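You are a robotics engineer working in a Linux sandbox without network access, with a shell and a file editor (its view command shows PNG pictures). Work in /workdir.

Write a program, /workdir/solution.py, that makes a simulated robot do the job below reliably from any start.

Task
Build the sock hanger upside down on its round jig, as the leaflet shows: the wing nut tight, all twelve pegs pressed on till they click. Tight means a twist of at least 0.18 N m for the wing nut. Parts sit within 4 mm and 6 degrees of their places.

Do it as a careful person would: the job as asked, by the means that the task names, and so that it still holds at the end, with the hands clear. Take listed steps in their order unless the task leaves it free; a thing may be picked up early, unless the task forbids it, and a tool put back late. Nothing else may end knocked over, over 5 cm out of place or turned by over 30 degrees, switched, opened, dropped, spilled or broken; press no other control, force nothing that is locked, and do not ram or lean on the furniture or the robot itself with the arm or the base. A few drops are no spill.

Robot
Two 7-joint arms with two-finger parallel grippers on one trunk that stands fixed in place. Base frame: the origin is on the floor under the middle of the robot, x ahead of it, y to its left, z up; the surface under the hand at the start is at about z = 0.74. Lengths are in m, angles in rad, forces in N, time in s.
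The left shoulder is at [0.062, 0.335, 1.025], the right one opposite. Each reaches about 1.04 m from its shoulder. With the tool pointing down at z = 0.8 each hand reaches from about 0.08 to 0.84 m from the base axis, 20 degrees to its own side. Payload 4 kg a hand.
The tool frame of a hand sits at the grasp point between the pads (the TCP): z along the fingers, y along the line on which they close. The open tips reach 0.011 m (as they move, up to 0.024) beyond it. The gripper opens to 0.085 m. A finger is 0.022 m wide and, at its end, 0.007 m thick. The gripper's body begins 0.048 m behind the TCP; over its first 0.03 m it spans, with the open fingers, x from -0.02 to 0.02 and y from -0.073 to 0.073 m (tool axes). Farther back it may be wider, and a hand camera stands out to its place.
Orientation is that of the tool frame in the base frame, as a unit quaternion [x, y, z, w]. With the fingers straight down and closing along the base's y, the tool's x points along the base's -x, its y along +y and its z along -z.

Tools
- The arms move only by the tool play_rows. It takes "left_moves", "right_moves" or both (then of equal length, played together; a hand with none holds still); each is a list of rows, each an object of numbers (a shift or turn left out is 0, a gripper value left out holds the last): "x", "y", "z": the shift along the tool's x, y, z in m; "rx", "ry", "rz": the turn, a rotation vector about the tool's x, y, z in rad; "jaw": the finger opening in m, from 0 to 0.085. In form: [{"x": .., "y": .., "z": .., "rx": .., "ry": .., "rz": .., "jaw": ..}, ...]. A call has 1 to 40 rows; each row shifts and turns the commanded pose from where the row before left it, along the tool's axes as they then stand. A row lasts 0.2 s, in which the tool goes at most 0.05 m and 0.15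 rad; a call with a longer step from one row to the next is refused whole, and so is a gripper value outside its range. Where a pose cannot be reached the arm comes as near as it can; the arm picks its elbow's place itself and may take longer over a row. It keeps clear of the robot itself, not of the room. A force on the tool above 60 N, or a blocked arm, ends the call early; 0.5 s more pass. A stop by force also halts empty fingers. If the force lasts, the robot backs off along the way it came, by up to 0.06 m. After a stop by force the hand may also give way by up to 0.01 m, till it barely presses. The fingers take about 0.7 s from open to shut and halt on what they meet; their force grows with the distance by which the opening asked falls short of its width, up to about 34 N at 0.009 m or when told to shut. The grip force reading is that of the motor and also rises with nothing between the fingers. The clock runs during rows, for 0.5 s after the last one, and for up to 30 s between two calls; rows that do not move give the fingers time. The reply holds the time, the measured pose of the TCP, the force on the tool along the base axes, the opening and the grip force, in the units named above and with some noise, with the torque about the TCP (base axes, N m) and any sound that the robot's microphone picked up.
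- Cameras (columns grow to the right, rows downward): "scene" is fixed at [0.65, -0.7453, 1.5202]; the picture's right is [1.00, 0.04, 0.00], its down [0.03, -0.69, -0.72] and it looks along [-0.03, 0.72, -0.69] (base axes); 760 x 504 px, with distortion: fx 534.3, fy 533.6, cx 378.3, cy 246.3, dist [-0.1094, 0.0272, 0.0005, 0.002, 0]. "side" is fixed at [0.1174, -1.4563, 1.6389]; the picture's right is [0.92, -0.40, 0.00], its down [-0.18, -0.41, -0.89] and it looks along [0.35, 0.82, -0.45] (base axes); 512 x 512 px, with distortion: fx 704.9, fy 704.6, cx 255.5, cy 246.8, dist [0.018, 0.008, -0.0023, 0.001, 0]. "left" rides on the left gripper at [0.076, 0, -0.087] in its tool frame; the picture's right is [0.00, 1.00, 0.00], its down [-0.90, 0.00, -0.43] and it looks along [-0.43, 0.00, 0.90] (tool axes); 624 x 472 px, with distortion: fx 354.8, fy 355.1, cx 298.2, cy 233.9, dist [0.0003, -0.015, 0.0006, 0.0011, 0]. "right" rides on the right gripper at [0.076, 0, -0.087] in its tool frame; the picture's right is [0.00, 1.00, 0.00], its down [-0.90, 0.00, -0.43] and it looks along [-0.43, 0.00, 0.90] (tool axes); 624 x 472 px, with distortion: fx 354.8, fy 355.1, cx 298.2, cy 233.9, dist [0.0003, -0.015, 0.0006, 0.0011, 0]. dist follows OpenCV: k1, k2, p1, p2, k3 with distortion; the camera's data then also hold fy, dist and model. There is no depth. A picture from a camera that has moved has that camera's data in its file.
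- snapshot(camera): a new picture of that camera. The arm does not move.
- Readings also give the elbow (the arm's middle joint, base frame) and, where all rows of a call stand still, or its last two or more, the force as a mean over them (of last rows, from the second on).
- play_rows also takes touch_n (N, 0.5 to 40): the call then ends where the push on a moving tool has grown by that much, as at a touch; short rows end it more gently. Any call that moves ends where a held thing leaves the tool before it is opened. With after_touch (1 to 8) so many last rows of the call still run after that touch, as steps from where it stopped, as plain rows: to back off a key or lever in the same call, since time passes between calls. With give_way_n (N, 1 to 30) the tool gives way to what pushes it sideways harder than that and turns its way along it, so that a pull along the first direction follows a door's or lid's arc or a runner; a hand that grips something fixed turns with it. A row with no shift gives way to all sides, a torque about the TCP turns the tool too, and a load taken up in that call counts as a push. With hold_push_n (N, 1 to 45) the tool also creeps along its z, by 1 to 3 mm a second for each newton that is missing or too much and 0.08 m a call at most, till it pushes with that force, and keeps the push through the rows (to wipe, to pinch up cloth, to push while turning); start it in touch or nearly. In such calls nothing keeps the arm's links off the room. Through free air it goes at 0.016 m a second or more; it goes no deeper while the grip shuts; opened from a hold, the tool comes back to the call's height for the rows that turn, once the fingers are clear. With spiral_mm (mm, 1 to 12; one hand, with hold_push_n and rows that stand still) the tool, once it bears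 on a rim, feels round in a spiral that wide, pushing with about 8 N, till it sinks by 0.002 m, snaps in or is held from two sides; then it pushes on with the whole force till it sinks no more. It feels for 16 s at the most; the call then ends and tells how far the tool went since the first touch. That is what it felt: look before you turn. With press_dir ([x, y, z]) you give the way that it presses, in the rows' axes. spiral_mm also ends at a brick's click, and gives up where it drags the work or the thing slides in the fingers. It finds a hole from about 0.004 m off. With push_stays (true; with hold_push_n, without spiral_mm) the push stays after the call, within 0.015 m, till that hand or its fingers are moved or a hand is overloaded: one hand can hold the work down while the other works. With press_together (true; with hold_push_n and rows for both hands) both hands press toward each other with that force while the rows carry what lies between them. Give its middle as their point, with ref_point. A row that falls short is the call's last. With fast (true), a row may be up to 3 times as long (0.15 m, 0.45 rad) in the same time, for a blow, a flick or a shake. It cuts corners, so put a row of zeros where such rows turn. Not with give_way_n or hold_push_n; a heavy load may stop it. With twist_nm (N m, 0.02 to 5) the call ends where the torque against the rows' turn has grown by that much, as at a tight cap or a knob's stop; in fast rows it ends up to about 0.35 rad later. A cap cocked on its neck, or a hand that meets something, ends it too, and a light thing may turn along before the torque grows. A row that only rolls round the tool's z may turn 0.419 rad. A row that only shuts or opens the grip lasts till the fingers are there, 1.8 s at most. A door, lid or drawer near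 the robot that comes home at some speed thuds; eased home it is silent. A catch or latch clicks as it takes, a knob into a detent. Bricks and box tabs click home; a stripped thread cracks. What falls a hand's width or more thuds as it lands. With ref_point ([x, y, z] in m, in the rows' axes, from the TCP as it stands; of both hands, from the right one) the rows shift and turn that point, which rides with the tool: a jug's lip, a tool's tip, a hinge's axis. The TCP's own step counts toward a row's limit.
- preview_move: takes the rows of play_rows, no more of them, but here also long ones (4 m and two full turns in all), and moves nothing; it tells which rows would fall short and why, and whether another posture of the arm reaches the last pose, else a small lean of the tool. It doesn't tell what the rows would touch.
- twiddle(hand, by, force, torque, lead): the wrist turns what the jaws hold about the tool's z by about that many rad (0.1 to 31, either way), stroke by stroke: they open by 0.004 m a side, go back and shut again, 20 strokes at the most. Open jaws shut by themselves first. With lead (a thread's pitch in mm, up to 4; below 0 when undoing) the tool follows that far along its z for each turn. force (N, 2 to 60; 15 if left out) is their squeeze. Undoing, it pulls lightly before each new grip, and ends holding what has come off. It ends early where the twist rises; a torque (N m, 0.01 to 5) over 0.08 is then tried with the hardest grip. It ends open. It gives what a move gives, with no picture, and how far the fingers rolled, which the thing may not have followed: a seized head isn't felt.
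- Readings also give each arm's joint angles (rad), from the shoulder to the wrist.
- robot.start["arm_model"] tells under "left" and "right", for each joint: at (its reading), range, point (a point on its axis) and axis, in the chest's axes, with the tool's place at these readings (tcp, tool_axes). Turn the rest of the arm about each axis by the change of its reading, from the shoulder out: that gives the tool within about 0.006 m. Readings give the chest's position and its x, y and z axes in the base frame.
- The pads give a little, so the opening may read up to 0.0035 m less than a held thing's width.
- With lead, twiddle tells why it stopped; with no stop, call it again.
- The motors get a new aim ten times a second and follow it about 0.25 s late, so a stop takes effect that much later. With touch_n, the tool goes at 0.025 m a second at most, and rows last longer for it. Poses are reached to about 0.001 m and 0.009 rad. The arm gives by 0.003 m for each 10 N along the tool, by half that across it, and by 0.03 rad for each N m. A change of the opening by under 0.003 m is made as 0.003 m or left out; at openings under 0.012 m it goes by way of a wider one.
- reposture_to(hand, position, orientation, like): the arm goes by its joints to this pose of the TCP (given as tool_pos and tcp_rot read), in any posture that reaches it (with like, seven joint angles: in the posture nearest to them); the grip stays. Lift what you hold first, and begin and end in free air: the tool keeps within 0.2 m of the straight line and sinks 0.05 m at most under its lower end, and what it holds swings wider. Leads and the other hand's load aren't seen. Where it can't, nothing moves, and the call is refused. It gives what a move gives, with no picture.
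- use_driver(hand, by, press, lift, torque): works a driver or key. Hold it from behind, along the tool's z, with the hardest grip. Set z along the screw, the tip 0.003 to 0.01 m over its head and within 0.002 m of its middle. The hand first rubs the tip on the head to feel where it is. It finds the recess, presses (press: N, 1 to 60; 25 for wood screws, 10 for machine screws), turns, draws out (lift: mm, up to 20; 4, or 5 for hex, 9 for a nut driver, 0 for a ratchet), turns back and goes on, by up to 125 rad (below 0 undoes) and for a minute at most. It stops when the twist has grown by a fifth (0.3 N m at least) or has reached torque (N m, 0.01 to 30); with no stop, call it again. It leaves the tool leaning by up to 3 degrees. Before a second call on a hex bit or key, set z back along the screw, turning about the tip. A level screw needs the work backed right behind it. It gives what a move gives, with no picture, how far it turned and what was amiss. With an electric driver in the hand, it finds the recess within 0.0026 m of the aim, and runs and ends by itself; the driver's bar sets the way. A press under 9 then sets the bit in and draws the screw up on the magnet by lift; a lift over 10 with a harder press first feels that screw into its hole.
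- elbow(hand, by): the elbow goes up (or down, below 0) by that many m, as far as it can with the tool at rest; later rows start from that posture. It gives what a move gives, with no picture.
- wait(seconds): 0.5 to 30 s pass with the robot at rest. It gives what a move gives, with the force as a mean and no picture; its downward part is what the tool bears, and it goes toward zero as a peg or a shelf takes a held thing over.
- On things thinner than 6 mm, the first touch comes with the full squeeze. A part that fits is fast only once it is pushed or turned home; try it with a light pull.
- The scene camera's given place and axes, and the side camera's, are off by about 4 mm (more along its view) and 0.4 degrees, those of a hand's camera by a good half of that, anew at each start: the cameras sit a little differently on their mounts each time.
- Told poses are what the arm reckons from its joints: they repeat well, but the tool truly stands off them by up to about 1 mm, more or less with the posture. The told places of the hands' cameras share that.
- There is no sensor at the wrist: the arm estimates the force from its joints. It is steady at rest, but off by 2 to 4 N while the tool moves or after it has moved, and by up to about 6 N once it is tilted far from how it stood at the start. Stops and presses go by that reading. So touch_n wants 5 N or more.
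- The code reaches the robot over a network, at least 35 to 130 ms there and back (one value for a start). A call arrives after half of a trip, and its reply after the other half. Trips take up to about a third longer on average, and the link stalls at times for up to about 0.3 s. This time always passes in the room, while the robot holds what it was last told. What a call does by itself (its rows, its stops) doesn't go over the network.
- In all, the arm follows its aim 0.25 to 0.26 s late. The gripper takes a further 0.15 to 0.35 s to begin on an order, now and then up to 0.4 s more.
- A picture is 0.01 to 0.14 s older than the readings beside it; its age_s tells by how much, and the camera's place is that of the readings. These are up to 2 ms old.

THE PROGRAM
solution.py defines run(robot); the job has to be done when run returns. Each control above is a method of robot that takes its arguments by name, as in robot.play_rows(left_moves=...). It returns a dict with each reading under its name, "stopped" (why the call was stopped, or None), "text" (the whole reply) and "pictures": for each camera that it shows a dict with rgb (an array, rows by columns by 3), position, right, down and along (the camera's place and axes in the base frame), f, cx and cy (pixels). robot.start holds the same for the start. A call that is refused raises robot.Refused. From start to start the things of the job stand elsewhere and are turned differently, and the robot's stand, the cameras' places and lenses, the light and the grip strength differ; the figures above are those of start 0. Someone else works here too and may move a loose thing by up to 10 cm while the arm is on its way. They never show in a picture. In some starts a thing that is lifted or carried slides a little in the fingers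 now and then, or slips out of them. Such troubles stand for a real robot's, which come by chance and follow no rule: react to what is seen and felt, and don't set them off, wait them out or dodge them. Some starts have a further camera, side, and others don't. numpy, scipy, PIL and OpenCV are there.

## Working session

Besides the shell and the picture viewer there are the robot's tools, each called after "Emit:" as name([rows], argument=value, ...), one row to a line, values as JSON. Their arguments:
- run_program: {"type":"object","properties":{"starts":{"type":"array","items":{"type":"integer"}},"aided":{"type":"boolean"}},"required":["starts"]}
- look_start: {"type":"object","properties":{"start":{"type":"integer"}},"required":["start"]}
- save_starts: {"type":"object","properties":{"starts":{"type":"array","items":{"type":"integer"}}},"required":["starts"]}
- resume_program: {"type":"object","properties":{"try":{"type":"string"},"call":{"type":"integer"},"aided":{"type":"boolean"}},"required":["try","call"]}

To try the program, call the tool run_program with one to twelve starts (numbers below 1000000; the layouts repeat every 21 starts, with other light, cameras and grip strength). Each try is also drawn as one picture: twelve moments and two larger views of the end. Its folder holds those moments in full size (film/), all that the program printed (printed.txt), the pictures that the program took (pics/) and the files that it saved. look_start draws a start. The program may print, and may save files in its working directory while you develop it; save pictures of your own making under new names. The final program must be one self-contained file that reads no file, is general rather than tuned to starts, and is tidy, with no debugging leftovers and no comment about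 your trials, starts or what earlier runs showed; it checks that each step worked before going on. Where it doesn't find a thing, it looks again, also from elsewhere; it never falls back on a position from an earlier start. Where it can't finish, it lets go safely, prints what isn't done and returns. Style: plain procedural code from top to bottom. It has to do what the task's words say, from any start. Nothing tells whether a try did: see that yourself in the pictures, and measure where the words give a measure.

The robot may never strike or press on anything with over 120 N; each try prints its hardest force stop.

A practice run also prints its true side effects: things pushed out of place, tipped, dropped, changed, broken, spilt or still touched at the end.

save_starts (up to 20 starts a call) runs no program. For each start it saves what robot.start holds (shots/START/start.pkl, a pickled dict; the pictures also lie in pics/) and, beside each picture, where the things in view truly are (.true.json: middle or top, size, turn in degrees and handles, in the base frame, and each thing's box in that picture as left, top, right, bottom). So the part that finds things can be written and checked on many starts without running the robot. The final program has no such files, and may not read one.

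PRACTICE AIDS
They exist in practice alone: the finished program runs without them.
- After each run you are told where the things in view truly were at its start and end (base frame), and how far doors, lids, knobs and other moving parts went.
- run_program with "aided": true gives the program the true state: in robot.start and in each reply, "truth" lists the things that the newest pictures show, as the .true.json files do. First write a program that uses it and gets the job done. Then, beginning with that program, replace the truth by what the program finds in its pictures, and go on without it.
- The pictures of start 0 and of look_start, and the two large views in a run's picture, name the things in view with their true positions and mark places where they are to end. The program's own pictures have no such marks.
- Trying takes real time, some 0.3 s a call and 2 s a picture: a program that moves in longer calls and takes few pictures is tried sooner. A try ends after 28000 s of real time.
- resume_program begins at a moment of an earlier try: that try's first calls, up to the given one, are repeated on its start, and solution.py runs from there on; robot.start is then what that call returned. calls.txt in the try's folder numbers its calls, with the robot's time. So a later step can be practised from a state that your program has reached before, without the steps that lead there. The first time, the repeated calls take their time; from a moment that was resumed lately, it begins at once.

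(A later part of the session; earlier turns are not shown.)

```bash
cd /workdir && cat src/c_vision.py src/d_motion.py
```

```text
# ---------------------------------------------------------------- fitting shapes to pictures

OUTLINE_BIAS = 0.4  # pixels by which blur and glare may move a whole outline in or out
ALL_WAYS = circle(1, corners=24)[:12]


def make_view(picture, hand):
    told = np.eye(4)
    left, _, right = np.linalg.svd(np.array([picture["right"], picture["down"], picture["along"]]).T)
    told[:3, :3], told[:3, 3] = left @ right, picture["position"]
    tool = told @ inv(MOUNT)
    rgb = cv2.GaussianBlur(np.asarray(picture["rgb"], np.float32), (0, 0), 0.6)
    return {"rgb": rgb, "tints": tints(rgb), "tool": tool, "camera": tool @ hand["mount error"] @ MOUNT,
            "focal": np.array([picture["f"], picture.get("fy", picture["f"])]), "centre": (picture["cx"], picture["cy"]),
            "dist": picture.get("dist", np.zeros(5)), "fingers": shape(finger_solids(hand["opening"]))}


def project(view, points):
    seen = apply(inv(view["camera"]), points)
    flat = np.clip(seen[..., :2] / np.maximum(seen[..., 2:], 1e-3), -1.6, 1.6)
    x, y = flat[..., 0], flat[..., 1]
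    k1, k2, p1, p2, k3 = view["dist"]
    r2 = x * x + y * y
    gain = 1 + r2 * (k1 + r2 * (k2 + r2 * k3))
    return np.stack([x * gain + 2 * p1 * x * y + p2 * (r2 + 2 * x * x),
                     y * gain + p1 * (r2 + 2 * y * y) + 2 * p2 * x * y], -1) * view["focal"] + view["centre"]


def in_picture(view, pixels, border=0):
    return ((pixels > border) & (pixels < np.array(view["rgb"].shape[1::-1]) - 1 - border)).all(-1)


def sample(image, pixels, border=cv2.BORDER_REPLICATE):
    if not pixels.size:
        return np.zeros(pixels.shape[:-1] + image.shape[2:], np.float32)
    return cv2.remap(image, pixels.astype(np.float32), None, cv2.INTER_LINEAR, borderMode=border)


def visible_edges(view, part, pose, others):
    """Points, 3 pixels apart, on the lines and the outline of a part, with the way across the edge at each."""
    body = ARM_FACES[np.argmax([pose[2, 2], pose[2, 1], -pose[2, 1]])] if part is ARM else part["body"]
    eye = apply(inv(pose), view["camera"][:3, 3])
    facing = body["planes"][:, :3] @ eye + body["planes"][:, 3] > 0
    outline = (facing[body["sides"][:, 0]] != facing[body["sides"][:, 1]]) & (part["tint"] is not None)
    pairs = np.r_[body["edges"][outline], body["marks"]]
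    outward = np.r_[body["planes"][body["sides"][outline], :3].sum(1), np.zeros((len(body["marks"]), 3))]
    pixels = project(view, apply(pose, body["corners"]))
    spans = np.minimum(length(pixels[pairs[:, 0]] - pixels[pairs[:, 1]]), 600)
    ends = np.cumsum(spans)
    at = np.arange(1.5, ends[-1], 3.0)
    which = np.searchsorted(ends, at)
    first, last = body["corners"][pairs[which, 0]], body["corners"][pairs[which, 1]]
    points = last + (first - last) * ((ends[which] - at) / spans[which])[:, None]
    distance = length(points - eye)
    across = unit(np.cross(last - first, points - eye)) * (distance / view["focal"][0])[:, None]
    across *= np.where((across * outward[which]).sum(1) < 0, -1, 1)[:, None]
    on_outline = which < outline.sum()
    free = np.isinf(np.minimum(first_hit(body, eye, points + 0.7 * across), first_hit(body, eye, points + 2.5 * across)))
    keep = np.where(on_outline, free, first_hit(body, eye, points) > 1 - MM / distance)
    for other, other_pose, same_colour in others:
        relative = inv(other_pose) @ pose
        for side in (-3, 3):
            hit = first_hit(other, apply(relative, eye), apply(relative, points[keep] + side * across[keep]))
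            keep[keep] = np.isinf(hit) if same_colour else hit > 1 - MM / distance[keep]
    where = project(view, apply(pose, points))
    normal = project(view, apply(pose, points + across)) - where
    along = unit(project(view, apply(pose, points + 1e-4 * unit(last - first))) - where)
    normal = unit(normal - along * (normal * along).sum(1, keepdims=True))
    keep &= in_picture(view, where, 4)
    return {"points": points[keep], "where": where[keep], "normal": normal[keep], "outline": on_outline[keep],
            "leeway": np.maximum(1, 0.55 * MM * view["focal"][0] / distance[keep])}


def match_edges(view, part, edges, width):
    """For each edge point, the pixel on the picture's edge that goes with it, and how much that counts."""
    steps = np.arange(-width - 2, width + 2.01, 0.5)
    normal = edges["normal"]
    line = edges["where"][:, None] + steps[None, :, None] * normal[:, None]
    profile = sum(sample(view["rgb"], line + k * normal[:, None, ::-1] * (-1, 1)) for k in (-1, 0, 1)) / 3
    slope = length(profile[:, 2:] - profile[:, :-2]) / np.sqrt(profile.mean((1, 2)) / 120 + 0.05)[:, None]
    if part["tint"]:
        tint = np.pad(sample(view["tints"][part["tint"]], line), ((0, 0), (3, 3)), "edge")
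        slope *= np.where(edges["outline"][:, None], np.clip((tint[:, :-8] - tint[:, 8:]) / 0.25, 0, 1), 1)
    middle, steps = slope[:, 1:-1], steps[2:-2]
    merit = middle / (middle + 25)
    rows = np.arange(len(normal))
    shifts = np.mgrid[-width:width + 1, -width:width + 1].reshape(2, -1).T
    shifts = shifts[length(shifts) <= width]
    votes = merit[rows, np.round((shifts @ normal.T - steps[0]) * 2).astype(int)].sum(1)
    expected = normal @ shifts[np.argmax(votes * (1 - 0.2 * (length(shifts) / width) ** 2))]
    merit *= (middle >= slope[:, :-2]) & (middle >= slope[:, 2:])
    merit *= np.exp(-0.5 * ((steps - expected[:, None]) / (1 + width / 3)) ** 2)
    best = merit.argmax(1)
    before, peak, after = (slope[rows, best + k] for k in range(3))
    offset = steps[best] + 0.25 * np.clip((before - after) / np.minimum(before - 2 * peak + after, -1e-6), -1, 1)
    weight = np.where(merit[rows, best] > 0, np.clip((peak - 4) / 12, 0, 1), 0)
    return edges["where"] + offset[:, None] * normal, weight


def fit(sights, poses_for, spread, widths, ways=ALL_WAYS):
    """Sets unknowns, expected within their spread of zero, so that modelled edges meet those in the pictures.

    Each sight is (view, part, bodies that may hide it); poses_for gives each sight's pose for the unknowns.
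    Gives the unknowns and, for each sight, the share of its edges that fit (in the worst of the ways) and their number.
    """
    x = np.zeros(len(spread))
    for width in widths:
        found = []
        for (view, part, others), pose in zip(sights, poses_for(x * spread)):
            edges = visible_edges(view, part, pose, others)
            found.append((view, edges, *match_edges(view, part, edges, width)))
        if not any(len(weight) for *_, weight in found):
            return x * spread, np.zeros(len(sights)), np.zeros(len(sights))

        def misses(unknowns):
            return np.concatenate([((project(view, apply(pose, edges["points"])) - target) * edges["normal"]).sum(1)
                                   for (view, edges, target, _), pose in zip(found, poses_for(unknowns * spread))])

        weight = np.concatenate([weight for *_, weight in found])
        miss = misses(x)
        slopes = np.stack([(misses(x + 0.01 * step) - miss) / 0.01 for step in np.eye(len(x))], 1)
        outlines = np.concatenate([edges["outline"] for _, edges, _, _ in found])
        slopes = np.c_[slopes, OUTLINE_BIAS * outlines]
        trust = weight
        for scale in np.geomspace(width, max(0.35, width / 8), 8):
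            change = -np.linalg.solve(slopes.T @ (slopes * trust[:, None]) + np.eye(len(x) + 1),
                                      slopes.T @ (trust * miss) + np.r_[x, 0])
            trust = weight / (1 + ((miss + slopes @ change) / scale) ** 2)
        x = x + change[:-1]
    leeway = np.concatenate([edges["leeway"] for _, edges, _, _ in found])
    counts = np.array([len(weight) for *_, weight in found])
    good = np.split(weight * (np.abs(miss + slopes @ change) < leeway), np.cumsum(counts)[:-1])
    facing = [(edges["normal"] @ ways.T) ** 2 for _, edges, _, _ in found]
    shares = [((fits @ faces + 1.5 * fits.sum() / (len(fits) + 6)) / (faces.sum(0) + 1.5)).min() for fits, faces in zip(good, facing)]
    return x * spread, np.array(shares), counts


def best_fit(result):
    return result[1]


def locate(views, part, pose, spread, others=(), pivot=None, widths=(10, 6, 3, 2, 2), ways=ALL_WAYS):
    """Refines a part's pose; spread is in mm and degrees about the pivot. Also gives the share of edges that fit."""
    pivot = frame(apply(pose, part.get("middle", (0, 0, 0)))) if pivot is None else pivot

    def poses_for(x):
        return [pivot @ frame(x[:3] * MM, x[3:] * DEG) @ inv(pivot) @ pose] * len(views)

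    sights = [(view, part, [(view["fingers"], view["tool"], False), *others]) for view in views]
    x, shares, counts = fit(sights, poses_for, np.array(spread, float), widths, ways)
    return poses_for(x)[0], np.average(shares, weights=counts + 1)


# ---------------------------------------------------------------- searching pictures for parts

CELL = 2 * MM


def paint(image, outlines, value):
    for corners in outlines:
        cv2.fillConvexPoly(image, cv2.convexHull(np.round(corners * 16).astype(np.int32)), value, cv2.LINE_8, 4)
    return image


def footprint(body, pose, size):
    """The body seen from straight above, less its hole, on a grid of 2 * size + 1 cells a side."""
    def cells(points):
        return (apply(pose, points)[:, :2] / CELL + size) * 4 + 1.5

    image = paint(np.zeros((8 * size + 4,) * 2, np.float32), [cells(solid) for solid in body["solids"]], 1)
    if len(body["marks"]) > 2 and is_upright(pose):
        paint(image, [cells(body["corners"][body["marks"][:, 0]])], 0)
    return cv2.resize(image, None, fx=0.25, fy=0.25, interpolation=cv2.INTER_AREA)


def likely_places(view, part, rest, floor, screens):
    """Poses, best first, in which the part's footprint matches its colour; it lies as rest says, on this floor."""
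    free = np.ones(view["rgb"].shape[:2], np.float32)
    for body, pose in [(view["fingers"], view["tool"]), *screens]:
        paint(free, [project(view, apply(pose, solid)) for solid in body["solids"]], 0)
    free = cv2.erode(free, np.ones((5, 5), np.uint8))
    eye, axis = view["camera"][:3, 3], view["camera"][:3, 2]
    half = min(0.36, 1.1 * (eye[2] - floor) + 0.04)
    steps = np.arange(-half, half, CELL)
    grid = np.stack([*np.meshgrid(steps, steps), 0 * np.outer(steps, steps)], -1)
    grid += eye + axis * (floor - eye[2]) / min(axis[2], -0.7) * (1, 1, 0) + UP * (floor - eye[2])
    corners = apply(rest, part["body"]["corners"])
    height = np.ptp(corners[:, 2])
    layers = [project(view, grid + UP * z) for z in np.arange(7 * MM, max(height - 0.015, 8 * MM), 0.02)]
    known = np.min([sample(free, layer, cv2.BORDER_CONSTANT) for layer in layers], 0)
    tint = np.min([sample(view["tints"][part["tint"]], layer) for layer in layers], 0)
    tint -= tint.mean()
    centred = frame(-np.r_[apply(rest, part["middle"])[:2], corners[:, 2].min()]) @ rest
    size = int(length(apply(centred, part["body"]["corners"])[:, :2]).max() / CELL) + 5
    best, best_turn = np.zeros_like(tint), np.zeros_like(tint)
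    period = part["period"] if is_upright(rest) else 2 * np.pi
    for turn in np.arange(0, period - 1e-6, 5 * DEG if size > 25 else 15 * DEG):
        inside = footprint(part["body"], spin(turn) @ centred, size)
        window = cv2.dilate(inside, cv2.getStructuringElement(cv2.MORPH_ELLIPSE, (9, 9)))
        count, total, squares, covered, on_part = (
            cv2.filter2D(image, -1, kernel, borderType=cv2.BORDER_CONSTANT)
            for image, kernel in ((known, window), (known * tint, window), (known * tint * tint, window),
                                  (known, inside), (known * tint, inside)))
        count = np.maximum(count, 1)
        variance = np.maximum(covered - covered ** 2 / count, 1) * (np.abs(squares - total ** 2 / count) + 0.03 * count)
        match = (on_part - covered * total / count) / np.sqrt(variance) * np.clip(covered / inside.sum() / 0.7, 0, 1)
        best_turn = np.where(match > best, turn, best_turn)
        best = np.maximum(best, match)
    peaks = np.argwhere((best == cv2.dilate(best, np.ones((11, 11), np.uint8))) & (best > 0.45))
    return [frame(grid[i, j]) @ spin(best_turn[i, j]) @ centred for i, j in sorted(peaks, key=lambda p: -best[tuple(p)])]


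def search(view, part, rest, floor, screens):
    """Poses in which the view may show a whole part of this kind, lying as rest says on this floor."""
    middle, others = frame(part["middle"]), [(body, pose, False) for body, pose in screens]
    if part is ARM:
        tries = [frame((slide, 0, 0)) for slide in (-7 * MM, 0, 7 * MM)]
    elif part is PEG and is_upright(rest):
        tries = [spin(turn * DEG) for turn in range(0, 180, 30)]
    else:
        tries = [np.eye(4)]
    found = []
    for place in likely_places(view, part, rest, floor, screens)[:20]:
        fits = [locate([view], part, place @ middle @ change @ inv(middle), (3, 3, 0.3, 0.2, 0.2, 10), others,
                       widths=(5, 3, 2, 2)) for change in tries]
        found.append(max(fits, key=best_fit)[0])
    return [pose for pose in found if in_picture(view, project(view, apply(pose, part["body"]["corners"]))).all()]


# ---------------------------------------------------------------- moving a hand

DOWNWARD = np.diag([-1.0, 1.0, -1.0, 1.0])
WRIST = (0, 0, -0.3095)
UPPER_ARM, FOREARM = 0.42, 0.3145
SHORT_REACH, EASY_REACH, FULL_REACH = 0.28, 0.724, 0.7315
LEFTMOST_WRIST, LEFTMOST_ELBOW = 0.63, 0.56  # a wall runs along the table's left edge


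class Stuck(Exception):
    """The job cannot go on."""


def hand_pose(position, yaw, pitch=0.0):
    """Fingers down, the camera looking along yaw; a positive pitch leans the wrist to the camera's side."""
    return frame(position, (0, 0, yaw)) @ frame(rotvec=(0, -pitch, 0)) @ DOWNWARD


def split(pose):
    """A tool pose as six numbers that blend well: position, lean about x and y, and yaw."""
    lean = unit(np.cross(UP, -pose[:3, 2])) * np.arccos(np.clip(-pose[2, 2], -1, 1))
    return np.r_[pose[:3, 3], lean[:2], yaw_of(frame(rotvec=-lean) @ pose @ DOWNWARD)]


def join(numbers):
    return frame(numbers[:3], (*numbers[3:5], 0)) @ spin(numbers[5]) @ DOWNWARD


def blend(start, goal, turn=None, step=0.04):
    """Poses from start to goal, a row apart; turn is the change of yaw, the short way if left out."""
    first, last = split(start), split(goal)
    last[5] = nearest_turn(last[5], first[5] + (turn or 0))
    change = last - first
    count = int(max(length(change[:3]) / step, (length(change[3:5]) + abs(change[5])) / 0.14)) + 1
    return [join(first + change * k / count) for k in range(1, count + 1)]


def stretch(hand, pose):
    return length(apply(pose, WRIST) - hand["shoulder"])


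def bearing(hand, pose):
    return azimuth(apply(pose, WRIST) - hand["shoulder"])


def outward_lean(hand, pose):
    """The angle by which the wrist leans away from the shoulder; below zero, the fingers point away from it."""
    return np.arcsin(-pose[:3, 2] @ level_way(bearing(hand, pose)))


def elbow_for(hand, pose):
    """About where the elbow goes: the arm bends in the plane in which the tool leans."""
    out = apply(pose, WRIST) - hand["shoulder"]
    along = min((UPPER_ARM ** 2 - FOREARM ** 2 + out @ out) / (2 * length(out)), UPPER_ARM)
    aside = np.sqrt(UPPER_ARM ** 2 - along ** 2)
    return hand["shoulder"] + along * unit(out) + aside * unit(np.cross(np.cross(pose[:3, 2], out), out))


def within_reach(hand, pose):
    """The pose, shifted level as far as it takes to keep the wrist off the wall and where the arm can bring it."""
    wrist = apply(pose, WRIST)
    out = np.minimum(wrist, (np.inf, LEFTMOST_WRIST, np.inf)) - hand["shoulder"]
    span = np.clip(length(out[:2]), *np.sqrt(np.maximum(np.square([SHORT_REACH, FULL_REACH]) - out[2] ** 2, 0.04)))
    return frame((hand["shoulder"] + span * level_way(azimuth(out)) - wrist) * (1, 1, 0)) @ pose


def take_readings(job, reply):
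    for name in ("left", "right"):
        job[name].update(pose=frame(reply[name + "_tool_pos"], Rotation.from_quat(reply[name + "_tcp_rot"]).as_rotvec()),
                         opening=reply[name + "_opening"], joints=np.array(reply[name + "_joint angles"]),
                         force=np.array(reply[name + "_force"]), elbow=np.array(reply[name + "_elbow"]))
    job["heard"] += "".join(line for line in reply.get("text", "").splitlines() if line.startswith("heard"))
    return reply


def play(job, hand, rows, **options):
    for start in range(0, len(rows), 40):
        reply = take_readings(job, job["robot"].play_rows(**{hand["name"] + "_moves": rows[start:start + 40]}, **options))
        if reply["stopped"]:
            break
    return reply


def rows_through(start, poses, step=0.045):
    rows = []
    for goal in poses:
        for pose in blend(start, goal, step=step):
            change = inv(start) @ pose
            rows.append(dict(zip(("x", "y", "z", "rx", "ry", "rz"), np.r_[change[:3, 3], rotvec_of(change)].tolist())))
            start = pose
    return rows


def move(job, hand, *poses, jaw=None, step=0.045, **options):
    """Takes the tool through the poses and lets it come to rest."""
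    rows = rows_through(hand["pose"], poses, step) + [{"x": 0.0}] * 2
    if jaw is not None:
        rows[0]["jaw"] = jaw
    return play(job, hand, rows, **options)


def set_jaw(job, hand, opening):
    return play(job, hand, [{"jaw": opening}])


def wound_yaw(hand):
    """The tool's yaw, with whole turns counted as the last joint is wound."""
    return nearest_turn(split(hand["pose"])[5], bearing(hand, hand["pose"]) + np.pi + hand["roll sense"] * hand["joints"][6])


def roll(job, hand, angle, step=0.4, **options):
    """Turns the tool about its own axis, clockwise as seen from above."""
    count = int(abs(angle) / step) + 1
    return play(job, hand, [{"rz": angle / count}] * count + [{"x": 0.0}], **options)


def carry_lift(job, pose, load):
    """How far the tool has to rise for the fingers and their load to pass over everything."""
    points = [(x, y, 0.025) for x in (-0.012, 0.012) for y in (-0.05, 0.05)] + [(0.1, 0, -0.08)]
    if load:
        points = np.r_[points, apply(inv(load["grasp"]), load["part"]["body"]["corners"])]
    return max(0.0, job["ceiling"] - apply(pose, points)[:, 2].min())


def way_across(job, hand, goal):
    """Poses over everything, from above the hand to above the goal, turning the way that the last joint's range allows."""
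    turn = nearest_turn(split(goal)[5], bearing(hand, goal) + np.pi) - wound_yaw(hand)
    start, end = (raised(pose, carry_lift(job, pose, hand["load"])) for pose in (hand["pose"], goal))
    return [within_reach(hand, raised(pose, carry_lift(job, pose, hand["load"]))) for pose in [start] + blend(start, end, turn)]


def pose_at(job, hand, joints):
    """The tool's pose at these joint angles."""
    model, pose = hand["model"], frame(job["robot"].start["chest position"])
    for point, axis, change in zip(model["point"], model["axis"], joints - model["at"]):
        pose = pose @ frame(point, change * np.array(axis)) @ inv(frame(point))
    return pose @ frame(model["tcp"], rotvec_of(np.transpose(model["tool_axes"])))


def turn_wrist_back(job, hand):
    """Where the wrist has flipped over, lifts the hand and takes the arm back to its first posture. False if it has not."""
    if hand["joints"][5] > -0.6:
        return False
    move(job, hand, within_reach(hand, raised(hand["pose"], carry_lift(job, hand["pose"], hand["load"]) + 0.05)))
    for joints in np.linspace(hand["joints"] * (1, 0.7, 1, 1, 1, 1, 0.9), hand["model"]["at"][:6] + [0], 8):
        pose = pose_at(job, hand, joints)
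        with contextlib.suppress(job["robot"].Refused):
            take_readings(job, job["robot"].reposture_to(hand=hand["name"], position=pose[:3, 3].tolist(), like=joints.tolist(),
                                                         orientation=Rotation.from_matrix(pose[:3, :3]).as_quat().tolist()))
    return True


def keep_elbow_up(job, hand):
    """Raises the elbow where it has drifted outward, toward the room."""
    outward = np.sign(hand["shoulder"][1]) * level_way(bearing(hand, hand["pose"]) + 90 * DEG)
    if (hand["elbow"] - hand["shoulder"]) @ outward > 0.13:
        with contextlib.suppress(job["robot"].Refused):
            take_readings(job, job["robot"].elbow(hand=hand["name"], by=0.2))


def travel(job, hand, goal, jaw):
    """Takes the empty hand up, across and down to the goal."""
    keep_elbow_up(job, hand)
    move(job, hand, *way_across(job, hand, goal), within_reach(hand, goal), jaw=jaw)
    if turn_wrist_back(job, hand):
        move(job, hand, *way_across(job, hand, goal), within_reach(hand, goal))


def park(job, hand):
    travel(job, hand, hand_pose(hand["shoulder"] * (1, 1.2, 1) + (0.36, 0, 0.03), np.pi), OPEN)


def change_hands(job):
    """Parks the hand that is at work and gives the work to the other one."""
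    park(job, job["hand"])
    job["hand"] = job["left"] if job["hand"] is job["right"] else job["right"]


def look(job, hand):
    view = make_view(job["robot"].snapshot(camera=hand["name"])["pictures"][hand["name"]], hand)
    hand["pose"] = view["tool"]
    return view


def look_from(job, hand, target, distance, swing=0.0, pitch=-22 * DEG, lean=0.0):
    """A picture with the target in the part of the view that the fingers leave free; lean takes it from the side."""
    pose = hand_pose(target, azimuth(hand["shoulder"] - target) + swing, pitch) @ frame(rotvec=(lean, 0, 0))
    travel(job, hand, pose @ frame(-MOUNT[:3, 3] - distance * np.array([-0.24, 0, 0.97])), OPEN)
    return look(job, hand)
```

```bash
cd /workdir && cat src/e_find.py
```

```text
# ---------------------------------------------------------------- keeping track of the hanger

GOOD_FIT = 0.55


def find_hub(job, hand):
    """Finds the hub, and from it and the open pads how this hand's camera really sits."""
    floor = job["table"] + JIG_HEIGHT
    guesses = [job["hub"][:2, 3]] * 2 if "hub" in job else []
    for x, y in guesses + [(0.68, 0), (0.62, 0.15), (0.62, -0.15), (0.78, 0), (0.55, 0)]:
        places = [job["hub"]] if guesses else likely_places(
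            look_from(job, hand, np.array([x, y, floor]), 0.3), HUB_DISC, np.eye(4), floor, [])
        guesses = guesses[1:]
        if not places:
            continue
        views = [look_from(job, hand, places[0][:3, 3], 0.17, swing * DEG) for swing in (-50, 50)]
        hub, _ = max((locate(views[:1], HUB, places[0] @ spin(turn * DEG), (4, 4, 8, 0.2, 0.2, 6), widths=(20, 10, 5, 2))
                      for turn in range(0, 60, 12)), key=best_fit)

        def frames(x):
            return [frame(six[:3] * MM, six[3:] * DEG) for six in x.reshape(-1, 6)]

        def poses_for(x):
            shift, mount, *slack = frames(x)
            return ([view["tool"] @ inv(error @ mount) @ inv(view["tool"]) @ hub @ shift for view, error in zip(views, slack)]
                    + [view["tool"] @ inv(mount) for view in views])

        sights = [(view, HUB, [(view["fingers"], view["tool"], False)]) for view in views] + [(view, PADS, []) for view in views]
        spread = np.r_[3, 3, 3, 0.1, 0.1, 3, 2.5, 2.5, 2.5, 0.3, 0.3, 0.3, [0.3, 0.3, 0.3, 0.1, 0.1, 0.05] * 2]
        x, shares, _ = fit(sights, poses_for, spread, (28, 18, 10, 5, 3, 2, 2))
        if shares.min() > GOOD_FIT:
            shift, hand["mount error"], *_ = frames(x)
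            job["hub"] = frame((hub @ shift)[:3, 3]) @ spin(yaw_of(hub @ shift))
            job["table"] = job["hub"][2, 3] - JIG_HEIGHT
            job["ceiling"] = job["hub"][2, 3] + BOLT_TOP + 0.008
            return
    raise Stuck("the hub was not found")


def new_place(part, seat, on=None):
    """A place for a part, on the hub or on another part; play is how the part stands off it once it is in."""
    return {"part": part, "seat": seat, "on": on, "play": np.eye(4)}


def where(job, place):
    return where(job, place["on"]) @ place["seat"] @ place["play"] if place else job["hub"]


def built(job, part):
    return [place for place in job["built"] if place["part"] is part]


def built_bodies(job, besides=None):
    return [(place["part"]["body"], where(job, place)) for place in without(job["built"], besides)]


def jig_body(job, sunk=0.0):
    return JIG, frame(job["hub"][:3, 3] - sunk * UP)


def screening(bodies):
    return [(body, pose, False) for body, pose in bodies]


def follow_hub(job, view, hidden_by=(), widest=16):
    """Notes where the hub now stands in the jig, and the arms and the cover on the hub: all of them have some play.

    They are sought up to widest pixels away. Gives the share of edges that fit, for the hub and for each of those parts.
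    """
    places = built(job, ARM) + built(job, COVER)

    def plays_for(x):
        return [frame((a * MM, b * MM, 0), (0, 0, yaw_of(place["play"]) + turn * DEG))
                for place, (a, b, turn) in zip(places, x[4:].reshape(-1, 3))]

    def poses_for(x):
        hub = job["hub"] @ frame(x[:3] * MM, (0, 0, x[3] * DEG))
        return [hub] + [hub @ place["seat"] @ play for place, play in zip(places, plays_for(x))]

    in_front = [(view["fingers"], view["tool"]), *hidden_by]
    sights = [(view, place["part"] if place else HUB, screening(in_front + built_bodies(job, place))) for place in [None] + places]
    spread = np.r_[1.5, 1.5, 1.2, 1.5, [0.25, 0.25, 1.5] * len(places)]
    x, shares, _ = max((fit(sights, poses_for, spread, widths) for widths in ((6, 3, 2, 2), (widest, widest // 2 + 2, 6, 3, 2, 2))),
                       key=lambda result: result[1].sum())
    if shares.max() > GOOD_FIT:
        job["hub"] = raised(poses_for(x)[0], -x[2] * MM)
        for place, play in zip(places, plays_for(x)):
            place["play"] = play
    return shares


def look_over(job, hand):
    """Looks at the whole hanger from two sides, and from further ones till it has been seen well twice."""
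    seen = 0
    for swing in (-60, 60, 0, -100, 100):
        seen += follow_hub(job, look_from(job, hand, job["hub"][:3, 3], 0.24, swing * DEG), widest=30).mean() > 0.45
        if seen == 2:
            return
    raise Stuck("the hanger is no longer seen in its jig")


# ---------------------------------------------------------------- finding loose parts

ON_FLOOR = (3, 3, 0.4, 0.15, 0.15, 5)
ANYHOW = (4, 4, 8, 10, 10, 10)


def middle_of(thing):
    return apply(thing["pose"], thing["part"]["middle"])


def bottom_of(thing):
    return apply(thing["pose"], thing["part"]["body"]["corners"])[:, 2].min()


def on_jig(job, thing):
    return bottom_of(thing) > job["hub"][2, 3] - 0.02 and off_centre(job, middle_of(thing)) < JIG_RADIUS + 0.01


def off_centre(job, point):
    return length(point[:2] - job["hub"][:2, 3])


def loose(job, part):
    return [thing for thing in job["loose"] if thing["part"] is part]


def loose_bodies(job, besides=None):
    return [(thing["part"]["body"], thing["pose"]) for thing in without(job["loose"], besides)]


def missing(job, part):
    return part["count"] - len(built(job, part)) - len(loose(job, part))


def note_things(job, part, found):
    """Adds finds to the loose things; of two that overlap, the one that fits its pictures better stays.

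    An arm on its side also passes for an upright one, but not the other way round, so it is given a start.
    """
    for pose, share in sorted(found, key=best_fit, reverse=True):
        find = {"part": part, "pose": pose, "merit": share + 0.15 * (part is ARM and not is_upright(pose))}
        middle, height = middle_of(find), bottom_of(find) - job["table"] - JIG_HEIGHT * on_jig(job, find)
        if (share < (0.4 if part is PEG and is_upright(pose) else GOOD_FIT)
                or not -5 * MM < height < 0.025 or middle[0] < 0.45 or length(middle[:2]) > 1.05
                or any(gap_between(part["body"], pose, body, place) < -2.5 * MM for body, place in built_bodies(job))):
            continue
        rivals = [thing for thing in loose(job, part) if gap_between(part["body"], pose, part["body"], thing["pose"]) < -1.5 * MM]
        if all(find["merit"] > thing["merit"] for thing in rivals):
            job["loose"] = functools.reduce(without, rivals, job["loose"]) + [find]


def scan(job, views, part, thorough):
    """Notes the parts of this kind that the views show upright; if thorough, any new ones, however and wherever they lie."""
    known = built_bodies(job) + (loose_bodies(job) if thorough else [])
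    rests = part["rests"] if thorough else [np.eye(4)]
    heights = [0] + [BOARD_HEIGHT] * (thorough or part is PEG) + [JIG_HEIGHT] * thorough
    for rest, height, view in itertools.product(rests, heights, views):
        floor, screens, found = job["table"] + height, known + [jig_body(job)] * (height < JIG_HEIGHT), []
        for pose in search(view, part, rest, floor, screens):
            settled, share = locate(views, part, pose, ON_FLOOR, screening(screens), widths=(4, 2, 2))
            found.append((raised(settled, floor - bottom_of({"part": part, "pose": settled})), share))
            if thorough and share < 0.75:
                propped, share = locate(views, part, pose, ANYHOW, screening(screens), widths=(16, 10, 6, 3, 2, 2))
                found.append((propped, share - 0.1))
        note_things(job, part, found)


def beside_jig(job, hand, ahead, aside):
    """A point of the table on the hand's own side of the jig."""
    return job["hub"][:3, 3] + (ahead, np.sign(hand["shoulder"][1]) * aside, -JIG_HEIGHT)


def lookouts(job, hand):
    """Where to look for a missing part, as (target, swing, pitch): from above, then under the jig, then from aside."""
    centre, side, lost_at = job["hub"][:3, 3], np.sign(hand["shoulder"][1]), job["lost at"]
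    targets = [centre] + [beside_jig(job, hand, *place) for place in ((-0.08, 0.26), (0.13, 0.24), (0, 0.45))]
    under = [centre + 0.11 * level_way(side * way * DEG) - JIG_HEIGHT * UP for way in (150, 100, 70)]
    if lost_at is not None:
        targets, under = (sorted(points, key=lambda point: length((point - lost_at)[:2])) for points in (targets, under))
    first = [lost_at] if lost_at is not None and side * lost_at[1] > -JIG_RADIUS else []
    return ([(target, (0, 40, -40)[len(job["tried"]) % 3] * DEG, -22 * DEG) for target in first]
            + [(target, 0, -22 * DEG) for target in targets]
            + [(target, azimuth(centre - target) - azimuth(hand["shoulder"] - target), 25 * DEG) for target in under]
            + [(target, swing * DEG, -22 * DEG) for target in targets[:3] for swing in (60, -60)])


def hunt(job, hand, part):
    """Looks for the parts of this kind that are missing, first where one was lost, then all round on the hand's side."""
    def look_round(target, swing, pitch, further):
        height = JIG_HEIGHT * (off_centre(job, target) < JIG_RADIUS and target[2] > job["table"] + 0.05)
        target = np.r_[target[:2], job["table"] + height]
        views = [look_from(job, hand, target, job["ceiling"] - target[2] + further, swing, pitch + more * DEG, lean * DEG)
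                 for more, lean in ((0, 25), (17, 0), (0, -25))]
        scan(job, views, part, True)

    for target, swing, pitch in lookouts(job, hand):
        if missing(job, part) <= 0:
            break
        known = job["loose"]
        look_round(target, swing, pitch, 0.14 if target is job["lost at"] else 0.19)
        for thing in functools.reduce(without, known, job["loose"]):
            if length((middle_of(thing) - target)[:2]) > 0.05:
                job["loose"] = without(job["loose"], thing)
                look_round(middle_of(thing), swing, pitch, 0.14)
    job["lost at"] = None


def survey(job, hand, parts):
    """Finds the parts of these kinds that are laid out on the hand's side of the jig."""
    for ahead, aside, pitch in ((-0.08, 0.28, -16), (0.13, 0.26, -24)):
        views = [look_from(job, hand, beside_jig(job, hand, ahead, aside), 0.34, 0, pitch * DEG, lean * DEG)
                 for lean in (0, -20 * np.sign(hand["shoulder"][1]))]
        for part in parts:
            scan(job, views, part, False)
    for part in parts:
        hunt(job, hand, part)


def note_loss(job, position, thing=None):
    job["lost at"], job["loose"] = position, without(job["loose"], thing)


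def look_again(job, hand, thing):
    """Refines a loose thing's pose from where the hand stands. False if it is not there."""
    others = screening(built_bodies(job) + ([] if on_jig(job, thing) else [jig_body(job)]))
    others += [(other["part"]["body"], other["pose"], other["part"] is thing["part"]) for other in without(job["loose"], thing)]
    pose, share = locate([look(job, hand)], thing["part"], thing["pose"], ON_FLOOR, others)
    if share < 0.33:
        note_loss(job, middle_of(thing), thing)
        return False
    thing["pose"] = raised(pose, thing["pose"][2, 3] - pose[2, 3])
    return True
```

```bash
cd /workdir && cat src/f_plan.py src/g_handle.py
```

```text
# ---------------------------------------------------------------- choosing grasps

STANDOFF = 0.05
STEEPEST_LEAN = 63 * DEG


def grasp_at(point, lowest, width, opening, yaw, pitch):
    """A way to hold a part: the pads meet it at this point and end at the height lowest (mm, in the part's frame)."""
    aside = 3.5 * np.clip(pitch / 15, -1, 1) * (point[2] - lowest < 8)
    depth = (point[2] - lowest - (8.5 - abs(aside)) * abs(np.sin(pitch * DEG))) / np.cos(pitch * DEG)
    contact = np.array([aside * MM, 0, tip_length(width) - depth * MM])
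    return {"grasp": hand_pose(np.array(point) * MM, yaw * DEG, pitch * DEG) @ frame(-contact),
            "contact": contact, "width": width, "opening": opening, "give": 3.5 * MM}


def fitting_grasps(part):
    """The grasps by which a part can be put in its place, the best first."""
    if part is ARM:
        return [grasp_at((48, 0, 6), 2, 0.0128, opening, 0, pitch) for opening in (0.032, 0.022) for pitch in (-5, 5, 15, 20)]
    if part is COVER:
        return [grasp_at((0, 0, 5), 1.5, 0.053, 0.072, yaw, pitch) for pitch in (-10, -20, -28) for yaw in range(0, 360, 15)]
    if part is NUT:
        return [grasp_at((0, 0, 10), 1.5, 0.0175, 0.036, yaw, 0) for yaw in (0, 180)]
    return [grasp_at((0, 0, 56), 43, 0.0114, 0.028, yaw, pitch) for pitch in (-15, -25, -32, -38) for yaw in (0, 180)]


def rough_grasps(thing):
    """Grasps from all sides on a thing as it lies, roomy and deep ones first. They only serve to move it."""
    pose, dots = thing["pose"], apply(thing["pose"], thing["part"]["body"]["dots"]) / MM
    yaws = yaw_of(pose) + np.arange(0, 360, 15) * DEG
    for (depth, room), grip in itertools.product(((6.3, 13), (6.3, 7), (3.5, 9)), thing["part"]["grips"]):
        point = apply(pose, np.array(grip) * MM) / MM
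        lowest = max(bottom_of(thing) / MM + 1.5, point[2] - depth)
        seen = [turned((dots - point)[dots[:, 2] > lowest, :2], -yaw) for yaw in yaws]
        spans = [np.r_[0, flat[np.abs(flat[:, 0]) < 11, 1]] for flat in seen]
        widths = np.array([np.ptp(span) for span in spans])
        squeezed = minimum_filter1d(widths, 5, mode="wrap")
        for k, pitch in itertools.product(np.argsort(widths), (-15, -30, 0, -45, 15, -60)):
            if 3 < widths[k] < min(squeezed[k] + 5, 72):
                centre = point + level_way(yaws[k] + 90 * DEG) * (spans[k].min() + widths[k] / 2)
                hold = grasp_at(centre, lowest, round(squeezed[k]) * MM, round(widths[k] + room) * MM, yaws[k] / DEG, pitch)
                yield dict(hold, grasp=inv(pose) @ hold["grasp"], give=6 * MM)


def fallen_grasps(thing):
    """Grasps across a part that lies on its side, with the hand at all sorts of leans."""
    (point, width), pose = thing["part"]["pinch"], thing["pose"]
    point = apply(pose, np.array(point) * MM) / MM
    lowest = max(bottom_of(thing) / MM + 1.5, point[2] - 7)
    for pitch, yaw in itertools.product((0,) if thing["part"] is ARM else (-45, -55, -35, -25, -10, 0, 15), (0, 180)):
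        hold = grasp_at(point, lowest, width, width + 0.016, azimuth(pose[:3, 2]) / DEG + yaw, pitch)
        yield dict(hold, grasp=inv(pose) @ hold["grasp"], give=6 * MM)


def obstacles(job, thing=None):
    """All that is known to stand about, except this loose thing; what it lies on is set a little lower."""
    jig = jig_body(job, 4 * MM if thing and on_jig(job, thing) else 0)
    return [jig, (HUB["body"], job["hub"])] + built_bodies(job) + job["board"] + loose_bodies(job, thing)


def is_clear(job, body, poses, thing, margin):
    others = obstacles(job, thing)
    return all(gap_between(body, pose, other, place, max(margin, MM)) >= margin for pose in poses for other, place in others)


def reaches(job, hand, tool, load, limit):
    """Whether the arm can take up this pose and go up from it, clear of the wall and without bending the wrist too far."""
    spans = [stretch(hand, pose) for pose in (tool, raised(tool, carry_lift(job, tool, load)))]
    return (SHORT_REACH < min(spans) and max(spans) < limit
            and outward_lean(hand, tool) < 27 * DEG and -tool[2, 2] > np.cos(STEEPEST_LEAN)
            and apply(tool, WRIST)[1] < LEFTMOST_WRIST and elbow_for(hand, tool)[1] < LEFTMOST_ELBOW)


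def backed_off(job, tool, distance=STANDOFF):
    """The tool drawn back along its axis by this distance, and further where it reaches under the jig."""
    under = max(JIG_RADIUS + 0.02 - off_centre(job, tool[:3, 3]), 0) * (tool[2, 3] < job["hub"][2, 3])
    return tool @ frame((0, 0, -distance - under))


def way_in_is_clear(job, thing, tool, opening, margin):
    body, ready = hand_shape(opening), backed_off(job, tool)
    above = raised(ready, carry_lift(job, ready, None))
    room = np.where(body["corners"][:, 2] < -0.04, 0.01, -MM)
    return ((apply(tool, body["corners"])[:, 2] > job["table"] + room).all() and is_clear(job, body, [tool], thing, margin)
            and is_clear(job, body, blend(tool, ready, step=0.015) + blend(ready, above, step=0.02), thing, margin))


def way_out(job, hand, thing, hold, limit, margin):
    """The poses by which the hand lifts a loose thing, or None if it cannot take it so."""
    body, tool, load = thing["part"]["body"], thing["pose"] @ hold["grasp"], dict(hold, part=thing["part"])
    if not (reaches(job, hand, tool, load, limit) and way_in_is_clear(job, thing, tool, hold["opening"], margin)):
        return None
    room = min(gap_between(body, thing["pose"], other, place, 4 * MM) for other, place in obstacles(job, thing)) - MM
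    outward = unit((tool[:3, 3] - job["hub"][:3, 3]) * (1, 1, 0))
    for slide, lift in [(0, 3 * MM), *itertools.product((0.02, 0.04, 0.07, 0.1), (3 * MM, 0.012, 0.025))]:
        low = [raised(tool, lift), frame(slide * outward) @ raised(tool, lift)]
        high = raised(low[1], carry_lift(job, low[1], load))
        path = blend(raised(tool, 3 * MM), low[0], step=0.01)[:-1] + blend(*low, step=0.01) + blend(low[1], high, step=0.01)
        if (is_clear(job, body, [step @ inv(hold["grasp"]) for step in path[2:]], thing, min(room, 2 * MM) if slide else room)
                and is_clear(job, hand_shape(hold["width"]), path[::2], thing, min(margin, 2 * MM))):
            return low + [raised(low[1], 0.015)]
    return None


def like_poses(job, place):
    return [where(job, place) @ spin(turn * DEG) for turn in place["part"]["turns"]]


def plan_fitting(job, hand, thing, place, margin):
    """A grasp by which a loose thing can go straight to this place."""
    part, goals = thing["part"], like_poses(job, place)
    limit = FULL_REACH if part is NUT else EASY_REACH
    for hold in fitting_grasps(part) if is_upright(thing["pose"]) else ():
        if (any(reaches(job, hand, goal @ hold["grasp"], dict(hold, part=part), limit) for goal in goals)
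                and way_out(job, hand, thing, hold, EASY_REACH, margin)):
            return hold
    return None


def handy_place(job, hand):
    return beside_jig(job, hand, 0.04, abs(hand["shoulder"][1]))


def free_spots(job, hand, part, pose, room, turns):
    """Where a part, in this attitude but turned by one of the turns, would lie on the table with room round it."""
    points = [beside_jig(job, hand, x, y)
              for x in np.arange(-0.1, 0.15, 0.02) for y in np.arange(0.17, 0.53, 0.025) if np.hypot(x, y) > 0.21]
    thing = {"part": part, "pose": pose}
    centred = frame(-np.r_[middle_of(thing)[:2], bottom_of(thing)]) @ pose
    for point in sorted(points, key=lambda point: length(point - handy_place(job, hand))):
        for turn in turns:
            spot = {"part": part, "pose": frame(point) @ spin(turn * DEG) @ centred, "merit": 1.0}
            if is_clear(job, part["body"], [spot["pose"]], spot, room):
                yield spot


def righted(pose, slack=0.0):
    """The pose, tipped back the shortest way till it is upright but for slack."""
    tilt = np.arccos(np.clip(pose[2, 2], -1, 1))
    return frame(rotvec=unit(np.cross(pose[:3, 2], UP)) * max(tilt - slack, 0)) @ pose


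def was_tried(job, tool):
    return any(length(tool[:3, 3] - other[:3, 3]) < 6 * MM and length(rotvec_of(inv(tool) @ other)) < 20 * DEG for other in job["tried"])


def usable(job, hand, thing, holds, margin):
    """The first few of the holds by which the hand can lift the thing and which have not failed on it before."""
    holds = (hold for hold in holds if not was_tried(job, thing["pose"] @ hold["grasp"]))
    return list(itertools.islice((hold for hold in holds if way_out(job, hand, thing, hold, EASY_REACH, margin)), 12))


def spot_for(job, hand, thing, holds, pose, suits):
    """One of the holds, and a spot that suits, on which the hand can set the thing down in the attitude of this pose.

    The fingers are kept from pointing along the forearm there, where the wrist may flip over.
    """
    job = dict(job, loose=without(job["loose"], thing))
    upward = [hold for hold in holds if -(pose @ hold["grasp"])[2, 2] > np.cos(STEEPEST_LEAN)]
    for spot in free_spots(job, hand, thing["part"], pose, 0.015, (0, 30, -30, 60, -60, 90, -90, 135, -135, 180)) if upward else ():
        fitting = [hold for hold in upward if reaches(job, hand, spot["pose"] @ hold["grasp"], None, EASY_REACH)
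                   and outward_lean(hand, spot["pose"] @ hold["grasp"]) > -31 * DEG]
        for hold in fitting if fitting and suits(job, spot) else ():
            if way_out(job, hand, spot, hold, EASY_REACH, 0.01):
                return hold, spot
    return None


def plan_shift(job, hand, thing, place, margin):
    """A grasp and a spot by which an awkward thing can be set upright where it is easy to take.

    A fallen one that cannot be stood up from where it lies is first laid down where it can.
    """
    def easy_to_take(job, spot):
        return not is_upright(spot["pose"], 2 * DEG) or plan_fitting(job, hand, spot, place, 0.01)

    def stand_up(job, thing, margin=0.01):
        upright = righted(thing["pose"], thing["part"]["slack"] * DEG)
        holds = [hold for hold in fallen_grasps(thing) if -(upright @ hold["grasp"])[2, 2] > np.cos(STEEPEST_LEAN)]
        return spot_for(job, hand, thing, usable(job, hand, thing, holds, margin), upright, easy_to_take)

    if is_upright(thing["pose"]):
        holds = usable(job, hand, thing, itertools.chain(fitting_grasps(thing["part"]), rough_grasps(thing)), margin)
        return spot_for(job, hand, thing, holds, righted(thing["pose"]), easy_to_take)
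    return stand_up(job, thing, margin) or spot_for(
        job, hand, thing, usable(job, hand, thing, itertools.chain(fallen_grasps(thing), rough_grasps(thing)), margin),
        thing["pose"], stand_up)


def plan_drag(job, hand, thing):
    """A pose in which the shut fingertips press on a low thing, and the shift that draws it into the open."""
    def room_after(pull, heights):
        return min(gap_between(body, raised(frame(pull) @ pose, height), other, place, 0.06)
                   for height in heights for other, place in obstacles(job, thing)[int(on_jig(job, thing)):])

    body, pose, middle = thing["part"]["body"], thing["pose"], middle_of(thing)
    if middle[2] > bottom_of(thing) + 0.02:
        return None
    above = middle + 0.014 * level_way(azimuth(middle - job["hub"][:3, 3])) * (thing["part"] is COVER) + 0.1 * UP
    point = above - UP * min(first_hit(body, apply(inv(pose), above), apply(inv(pose), [above - UP]))[0], 0.1)
    least = min(room_after(0 * UP, [0]) - MM, 2 * MM)
    pulls = [reach * level_way(way * DEG) for reach in (0.06, 0.03) for way in range(0, 360, 20)]
    pulls = [pull for pull in pulls if all(room_after(pull * k, [0]) > least for k in (0.25, 0.5, 0.75, 1)) and (
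        off_centre(job, middle + pull) < JIG_RADIUS - 0.03 if on_jig(job, thing)
        else off_centre(job, middle + pull) > min(off_centre(job, middle) + 0.015, 0.25) and (middle + pull)[0] > 0.53)]
    pulls.sort(key=lambda pull: 0.5 * length(middle + pull - handy_place(job, hand)) * (not on_jig(job, thing)) - room_after(pull, [0, 0.075]))
    for lean, way, yaw in itertools.product((10, 20, 28, 36, 45, 53, 60), range(0, 360, 20), range(0, 360, 30)) if pulls else ():
        tool = join(np.r_[0, 0, 0, lean * DEG * level_way(way * DEG)[:2], yaw * DEG])
        tips = apply(tool, [(x, y, tip_length(0)) for x in (-0.011, 0.011) for y in (-0.007, 0.007)])
        tool[:3, 3] = point - tips[tips[:, 2] < tips[:, 2].min() + MM].mean(0)
        if (reaches(job, hand, tool, None, EASY_REACH) and not was_tried(job, tool)
                and way_in_is_clear(job, thing, raised(tool, 3 * MM), 0.0, 3 * MM)):
            for pull in pulls[:8]:
                path = [frame(pull * k) @ raised(tool, 3 * MM) for k in (1, 0.7, 0.35)]
                if (reaches(job, hand, path[0], None, EASY_REACH) and is_clear(job, hand_shape(0.0), path, thing, 3 * MM)
                        and way_in_is_clear(job, thing, path[0], 0.0, 3 * MM)):
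                    return tool, pull
    return None


# ---------------------------------------------------------------- taking and carrying parts

FIRMLY_HELD = (0.8, 0.4, 0.4, 0.5, 0.4, 0.5)
SLID = (4, 0.3, 4, 0.4, 8, 0.6)
SLIDING_WAY = np.array([(0.0, 1.0)])  # a part that slides between the pads moves up or down in the picture
TOUCH = 14


def let_go(job, hand):
    set_jaw(job, hand, hand["load"]["opening"])
    hand["load"] = None
    move(job, hand, within_reach(hand, backed_off(job, hand["pose"], 0.03)))


def still_holds(job, hand):
    """Whether the load is still between the fingers; if not, the hand opens and counts as empty."""
    load = hand["load"]
    if load and (abs(hand["opening"] - load["width"]) > load["give"] or hand["opening"] < 1.5 * MM):
        note_loss(job, hand["pose"][:3, 3])
        let_go(job, hand)
    return bool(hand["load"])


def pick_up(job, hand, thing, hold, margin):
    """Looks at the thing from close by, goes down round it, grips and lifts it. False if the hand ends empty."""
    travel(job, hand, backed_off(job, thing["pose"] @ hold["grasp"]), hold["opening"])
    path = look_again(job, hand, thing) and way_out(job, hand, thing, hold, FULL_REACH, margin - MM)
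    tool = thing["pose"] @ hold["grasp"]
    if path:
        job["loose"] = without(job["loose"], thing)
        hand["load"] = dict(hold, part=thing["part"])
        move(job, hand, tool @ frame((0, 0, -0.035)))
        move(job, hand, tool @ frame((0, 0, -0.004)), touch_n=TOUCH)
        if length(hand["pose"][:3, 3] - tool[:3, 3]) > 7 * MM:
            note_loss(job, middle_of(thing))
            let_go(job, hand)
    if hand["load"]:
        move(job, hand, tool)
        hand["load"]["grasp"] = hold["grasp"] @ frame((inv(tool) @ hand["pose"])[:3, 3] * (1, 0, 1))
        set_jaw(job, hand, 0.0)
    if still_holds(job, hand):
        move(job, hand, *path, step=0.025)
    if not still_holds(job, hand):
        job["tried"].append(tool)
    return bool(hand["load"])


def spare_height(job, pose, load):
    """How far the hand and its load could come down from this pose and still pass over what stands near."""
    points = apply(pose, np.r_[hand_shape(load["width"])["dots"], apply(inv(load["grasp"]), load["part"]["body"]["dots"])])
    spare = points[:, 2].min() - job["table"] - 0.02
    for body, place in obstacles(job):
        corners = apply(place, body["corners"])
        middle = (corners.min(0) + corners.max(0))[:2] / 2
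        near = length(points[:, :2] - middle) < length(corners[:, :2] - middle).max() + 0.02
        spare = min(spare, points[near, 2].min(initial=np.inf) - corners[:, 2].max())
    return spare - 0.015


def carry(job, hand, goal):
    """Takes the load to above the goal, no higher than it has to go, so that it cannot fall far. False if it is lost."""
    poses = way_across(job, hand, goal)
    level = max(goal[2, 3], *(pose[2, 3] - spare_height(job, pose, hand["load"]) for pose in poses))
    move(job, hand, *(raised(pose, min(level - pose[2, 3], 0)) for pose in poses))
    if still_holds(job, hand) and turn_wrist_back(job, hand):
        move(job, hand, *way_across(job, hand, goal))
    return still_holds(job, hand)


def carry_to_jig(job, hand, goal):
    """Takes the load well away from the table's edge, turns it there beside the jig, and takes it over the rim."""
    here, gate = hand["pose"][:3, 3], beside_jig(job, hand, 0.04, 0.26)
    inland = np.array([max(here[0], gate[0]), here[1], job["table"]])
    gate = np.array([inland[0], max(here[1], gate[1], key=abs), job["table"]])
    stops = [frame(inland - here) @ hand["pose"], frame(gate - goal[:3, 3]) @ goal] if off_centre(job, here) > JIG_RADIUS else []
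    return all(carry(job, hand, stop) for stop in stops + [goal])


def put_down(job, hand, spot, in_doubt=False):
    """Lowers the load onto a spot till it touches the table, and lets go. Unless surely upright, it is looked for afresh."""
    tool = spot["pose"] @ hand["load"]["grasp"]
    if carry(job, hand, tool):
        move(job, hand, raised(tool, 0.015))
    if still_holds(job, hand):
        move(job, hand, raised(tool, -1.5 * MM), touch_n=TOUCH)
    if still_holds(job, hand):
        let_go(job, hand)
        job["loose"].append(spot)
        if in_doubt or not is_upright(spot["pose"], 2 * DEG):
            note_loss(job, middle_of(spot), spot)


def give_back(job, hand):
    """Puts a load that cannot be fitted as it is held back on the table, so that it can be taken afresh."""
    load = hand["load"]
    spots = list(free_spots(job, hand, load["part"], righted(hand["pose"] @ inv(load["grasp"])), 0.02, range(0, 360, 45)))
    spot = next((spot for spot in spots if way_out(job, hand, spot, load, EASY_REACH, 0.01)), spots[0])
    put_down(job, hand, spot, in_doubt=True)


def drag(job, hand, thing, tool, pull):
    """Presses the shut fingertips on a thing and draws it along."""
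    expected = middle_of(thing)
    travel(job, hand, backed_off(job, tool), 0.0)
    if look_again(job, hand, thing) and length(middle_of(thing) - expected) < 5 * MM:
        move(job, hand, raised(tool, 2 * MM), touch_n=TOUCH)
        push = {"hold_push_n": 8, "press_dir": (-tool[2, :3]).tolist()}
        play(job, hand, [{"x": 0.0}] * 8 + rows_through(tool, [frame(pull) @ tool], 0.005), **push)
        move(job, hand, backed_off(job, hand["pose"]))
        note_loss(job, expected + pull, thing)
    job["tried"].append(tool)


def work_on(job, hand, things, places):
    """Picks one of the things up for one of the places, which it gives; failing that, makes one easier to take.

    Gives None if the hand ends empty, and False if there is nothing that it can do.
    """
    for margin in (3 * MM, MM):
        for thing, place in itertools.product(things, places):
            if hold := plan_fitting(job, hand, thing, place, margin):
                return place if pick_up(job, hand, thing, hold, margin) else None
        for thing in things:
            if plan := plan_shift(job, hand, thing, places[0], margin):
                return put_down(job, hand, plan[1]) if pick_up(job, hand, thing, plan[0], margin) else None
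    for thing in things:
        if plan := plan_drag(job, hand, thing):
            return drag(job, hand, thing, *plan)
    return False


def fetch(job, hand, places):
    """Picks up a part for one of the places and gives that place; None if this hand cannot get one."""
    part, dead_ends = places[0]["part"], 0
    for _ in range(12):
        if job["lost at"] is not None:
            hunt(job, hand, part)
        things = sorted(loose(job, part), key=lambda thing: off_centre(job, middle_of(thing)))
        outcome = work_on(job, hand, [thing for thing in things if on_jig(job, thing)], places)
        if outcome is False:
            outcome = work_on(job, hand, [thing for thing in things if not on_jig(job, thing)], places)
        if outcome:
            return outcome
        if outcome is False and dead_ends:
            break
        if outcome is False:
            dead_ends += 1
            note_loss(job, middle_of(things[0]) if things else job["hub"][:3, 3], things[0] if things else None)
    return None


def sight(job, hand):
    """Measures, in one picture, how the load lies in the fingers and where the hanger stands. False unless both are seen."""
    view, load = look(job, hand), hand["load"]
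    expected, pivot = view["tool"] @ inv(load["grasp"]), view["tool"] @ frame(load["contact"])
    held, share = locate([view], load["part"], expected, FIRMLY_HELD, pivot=pivot, widths=(6, 3, 2, 2), ways=SLIDING_WAY)
    if share < (0.5 if load["part"] is PEG else 0.7):
        seeds = [pivot @ frame(rotvec=(0, turn * DEG, 0)) @ inv(pivot) @ expected for turn in (0, -12, 12)]
        slid, slid_share = max((locate([view], load["part"], seed, SLID, pivot=pivot, widths=widths, ways=SLIDING_WAY)
                                for seed in seeds for widths in ((10, 6, 3, 2, 2), (30, 16, 8, 4, 2, 2))), key=best_fit)
        if slid_share > max(0.7, share + 0.2):
            held, share = slid, slid_share
    if share > 0.25:
        load["grasp"] = inv(held) @ view["tool"]
    return follow_hub(job, view, [(load["part"]["body"], held)]).max() > 0.35 and share > 0.25


def off_place(job, hand, place):
    """How the load stands off its place: sideways, in height and in angle."""
    relative = inv(where(job, place)) @ hand["pose"] @ inv(hand["load"]["grasp"])
    return length(relative[:2, 3]), relative[2, 3], length(rotvec_of(relative))


def line_up(job, hand, place, height):
    """Brings the load to this height straight over its place. False if that fails; the load may then be lost."""
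    def goal():
        return raised(where(job, place), height) @ hand["load"]["grasp"]

    if not carry_to_jig(job, hand, raised(goal(), 0.02)):
        return False
    for attempt in range(7):
        if not (still_holds(job, hand) and sight(job, hand) and reaches(job, hand, goal(), None, FULL_REACH + 8 * MM)):
            return False
        aside, above, angle = off_place(job, hand, place)
        if aside < (0.3 + 0.2 * attempt) * MM and abs(above - height) < 2 * MM and angle < 1.5 * DEG:
            return True
        move(job, hand, raised(goal(), hand["pose"][2, 3] - goal()[2, 3]), goal(), step=0.015)
    return False
```

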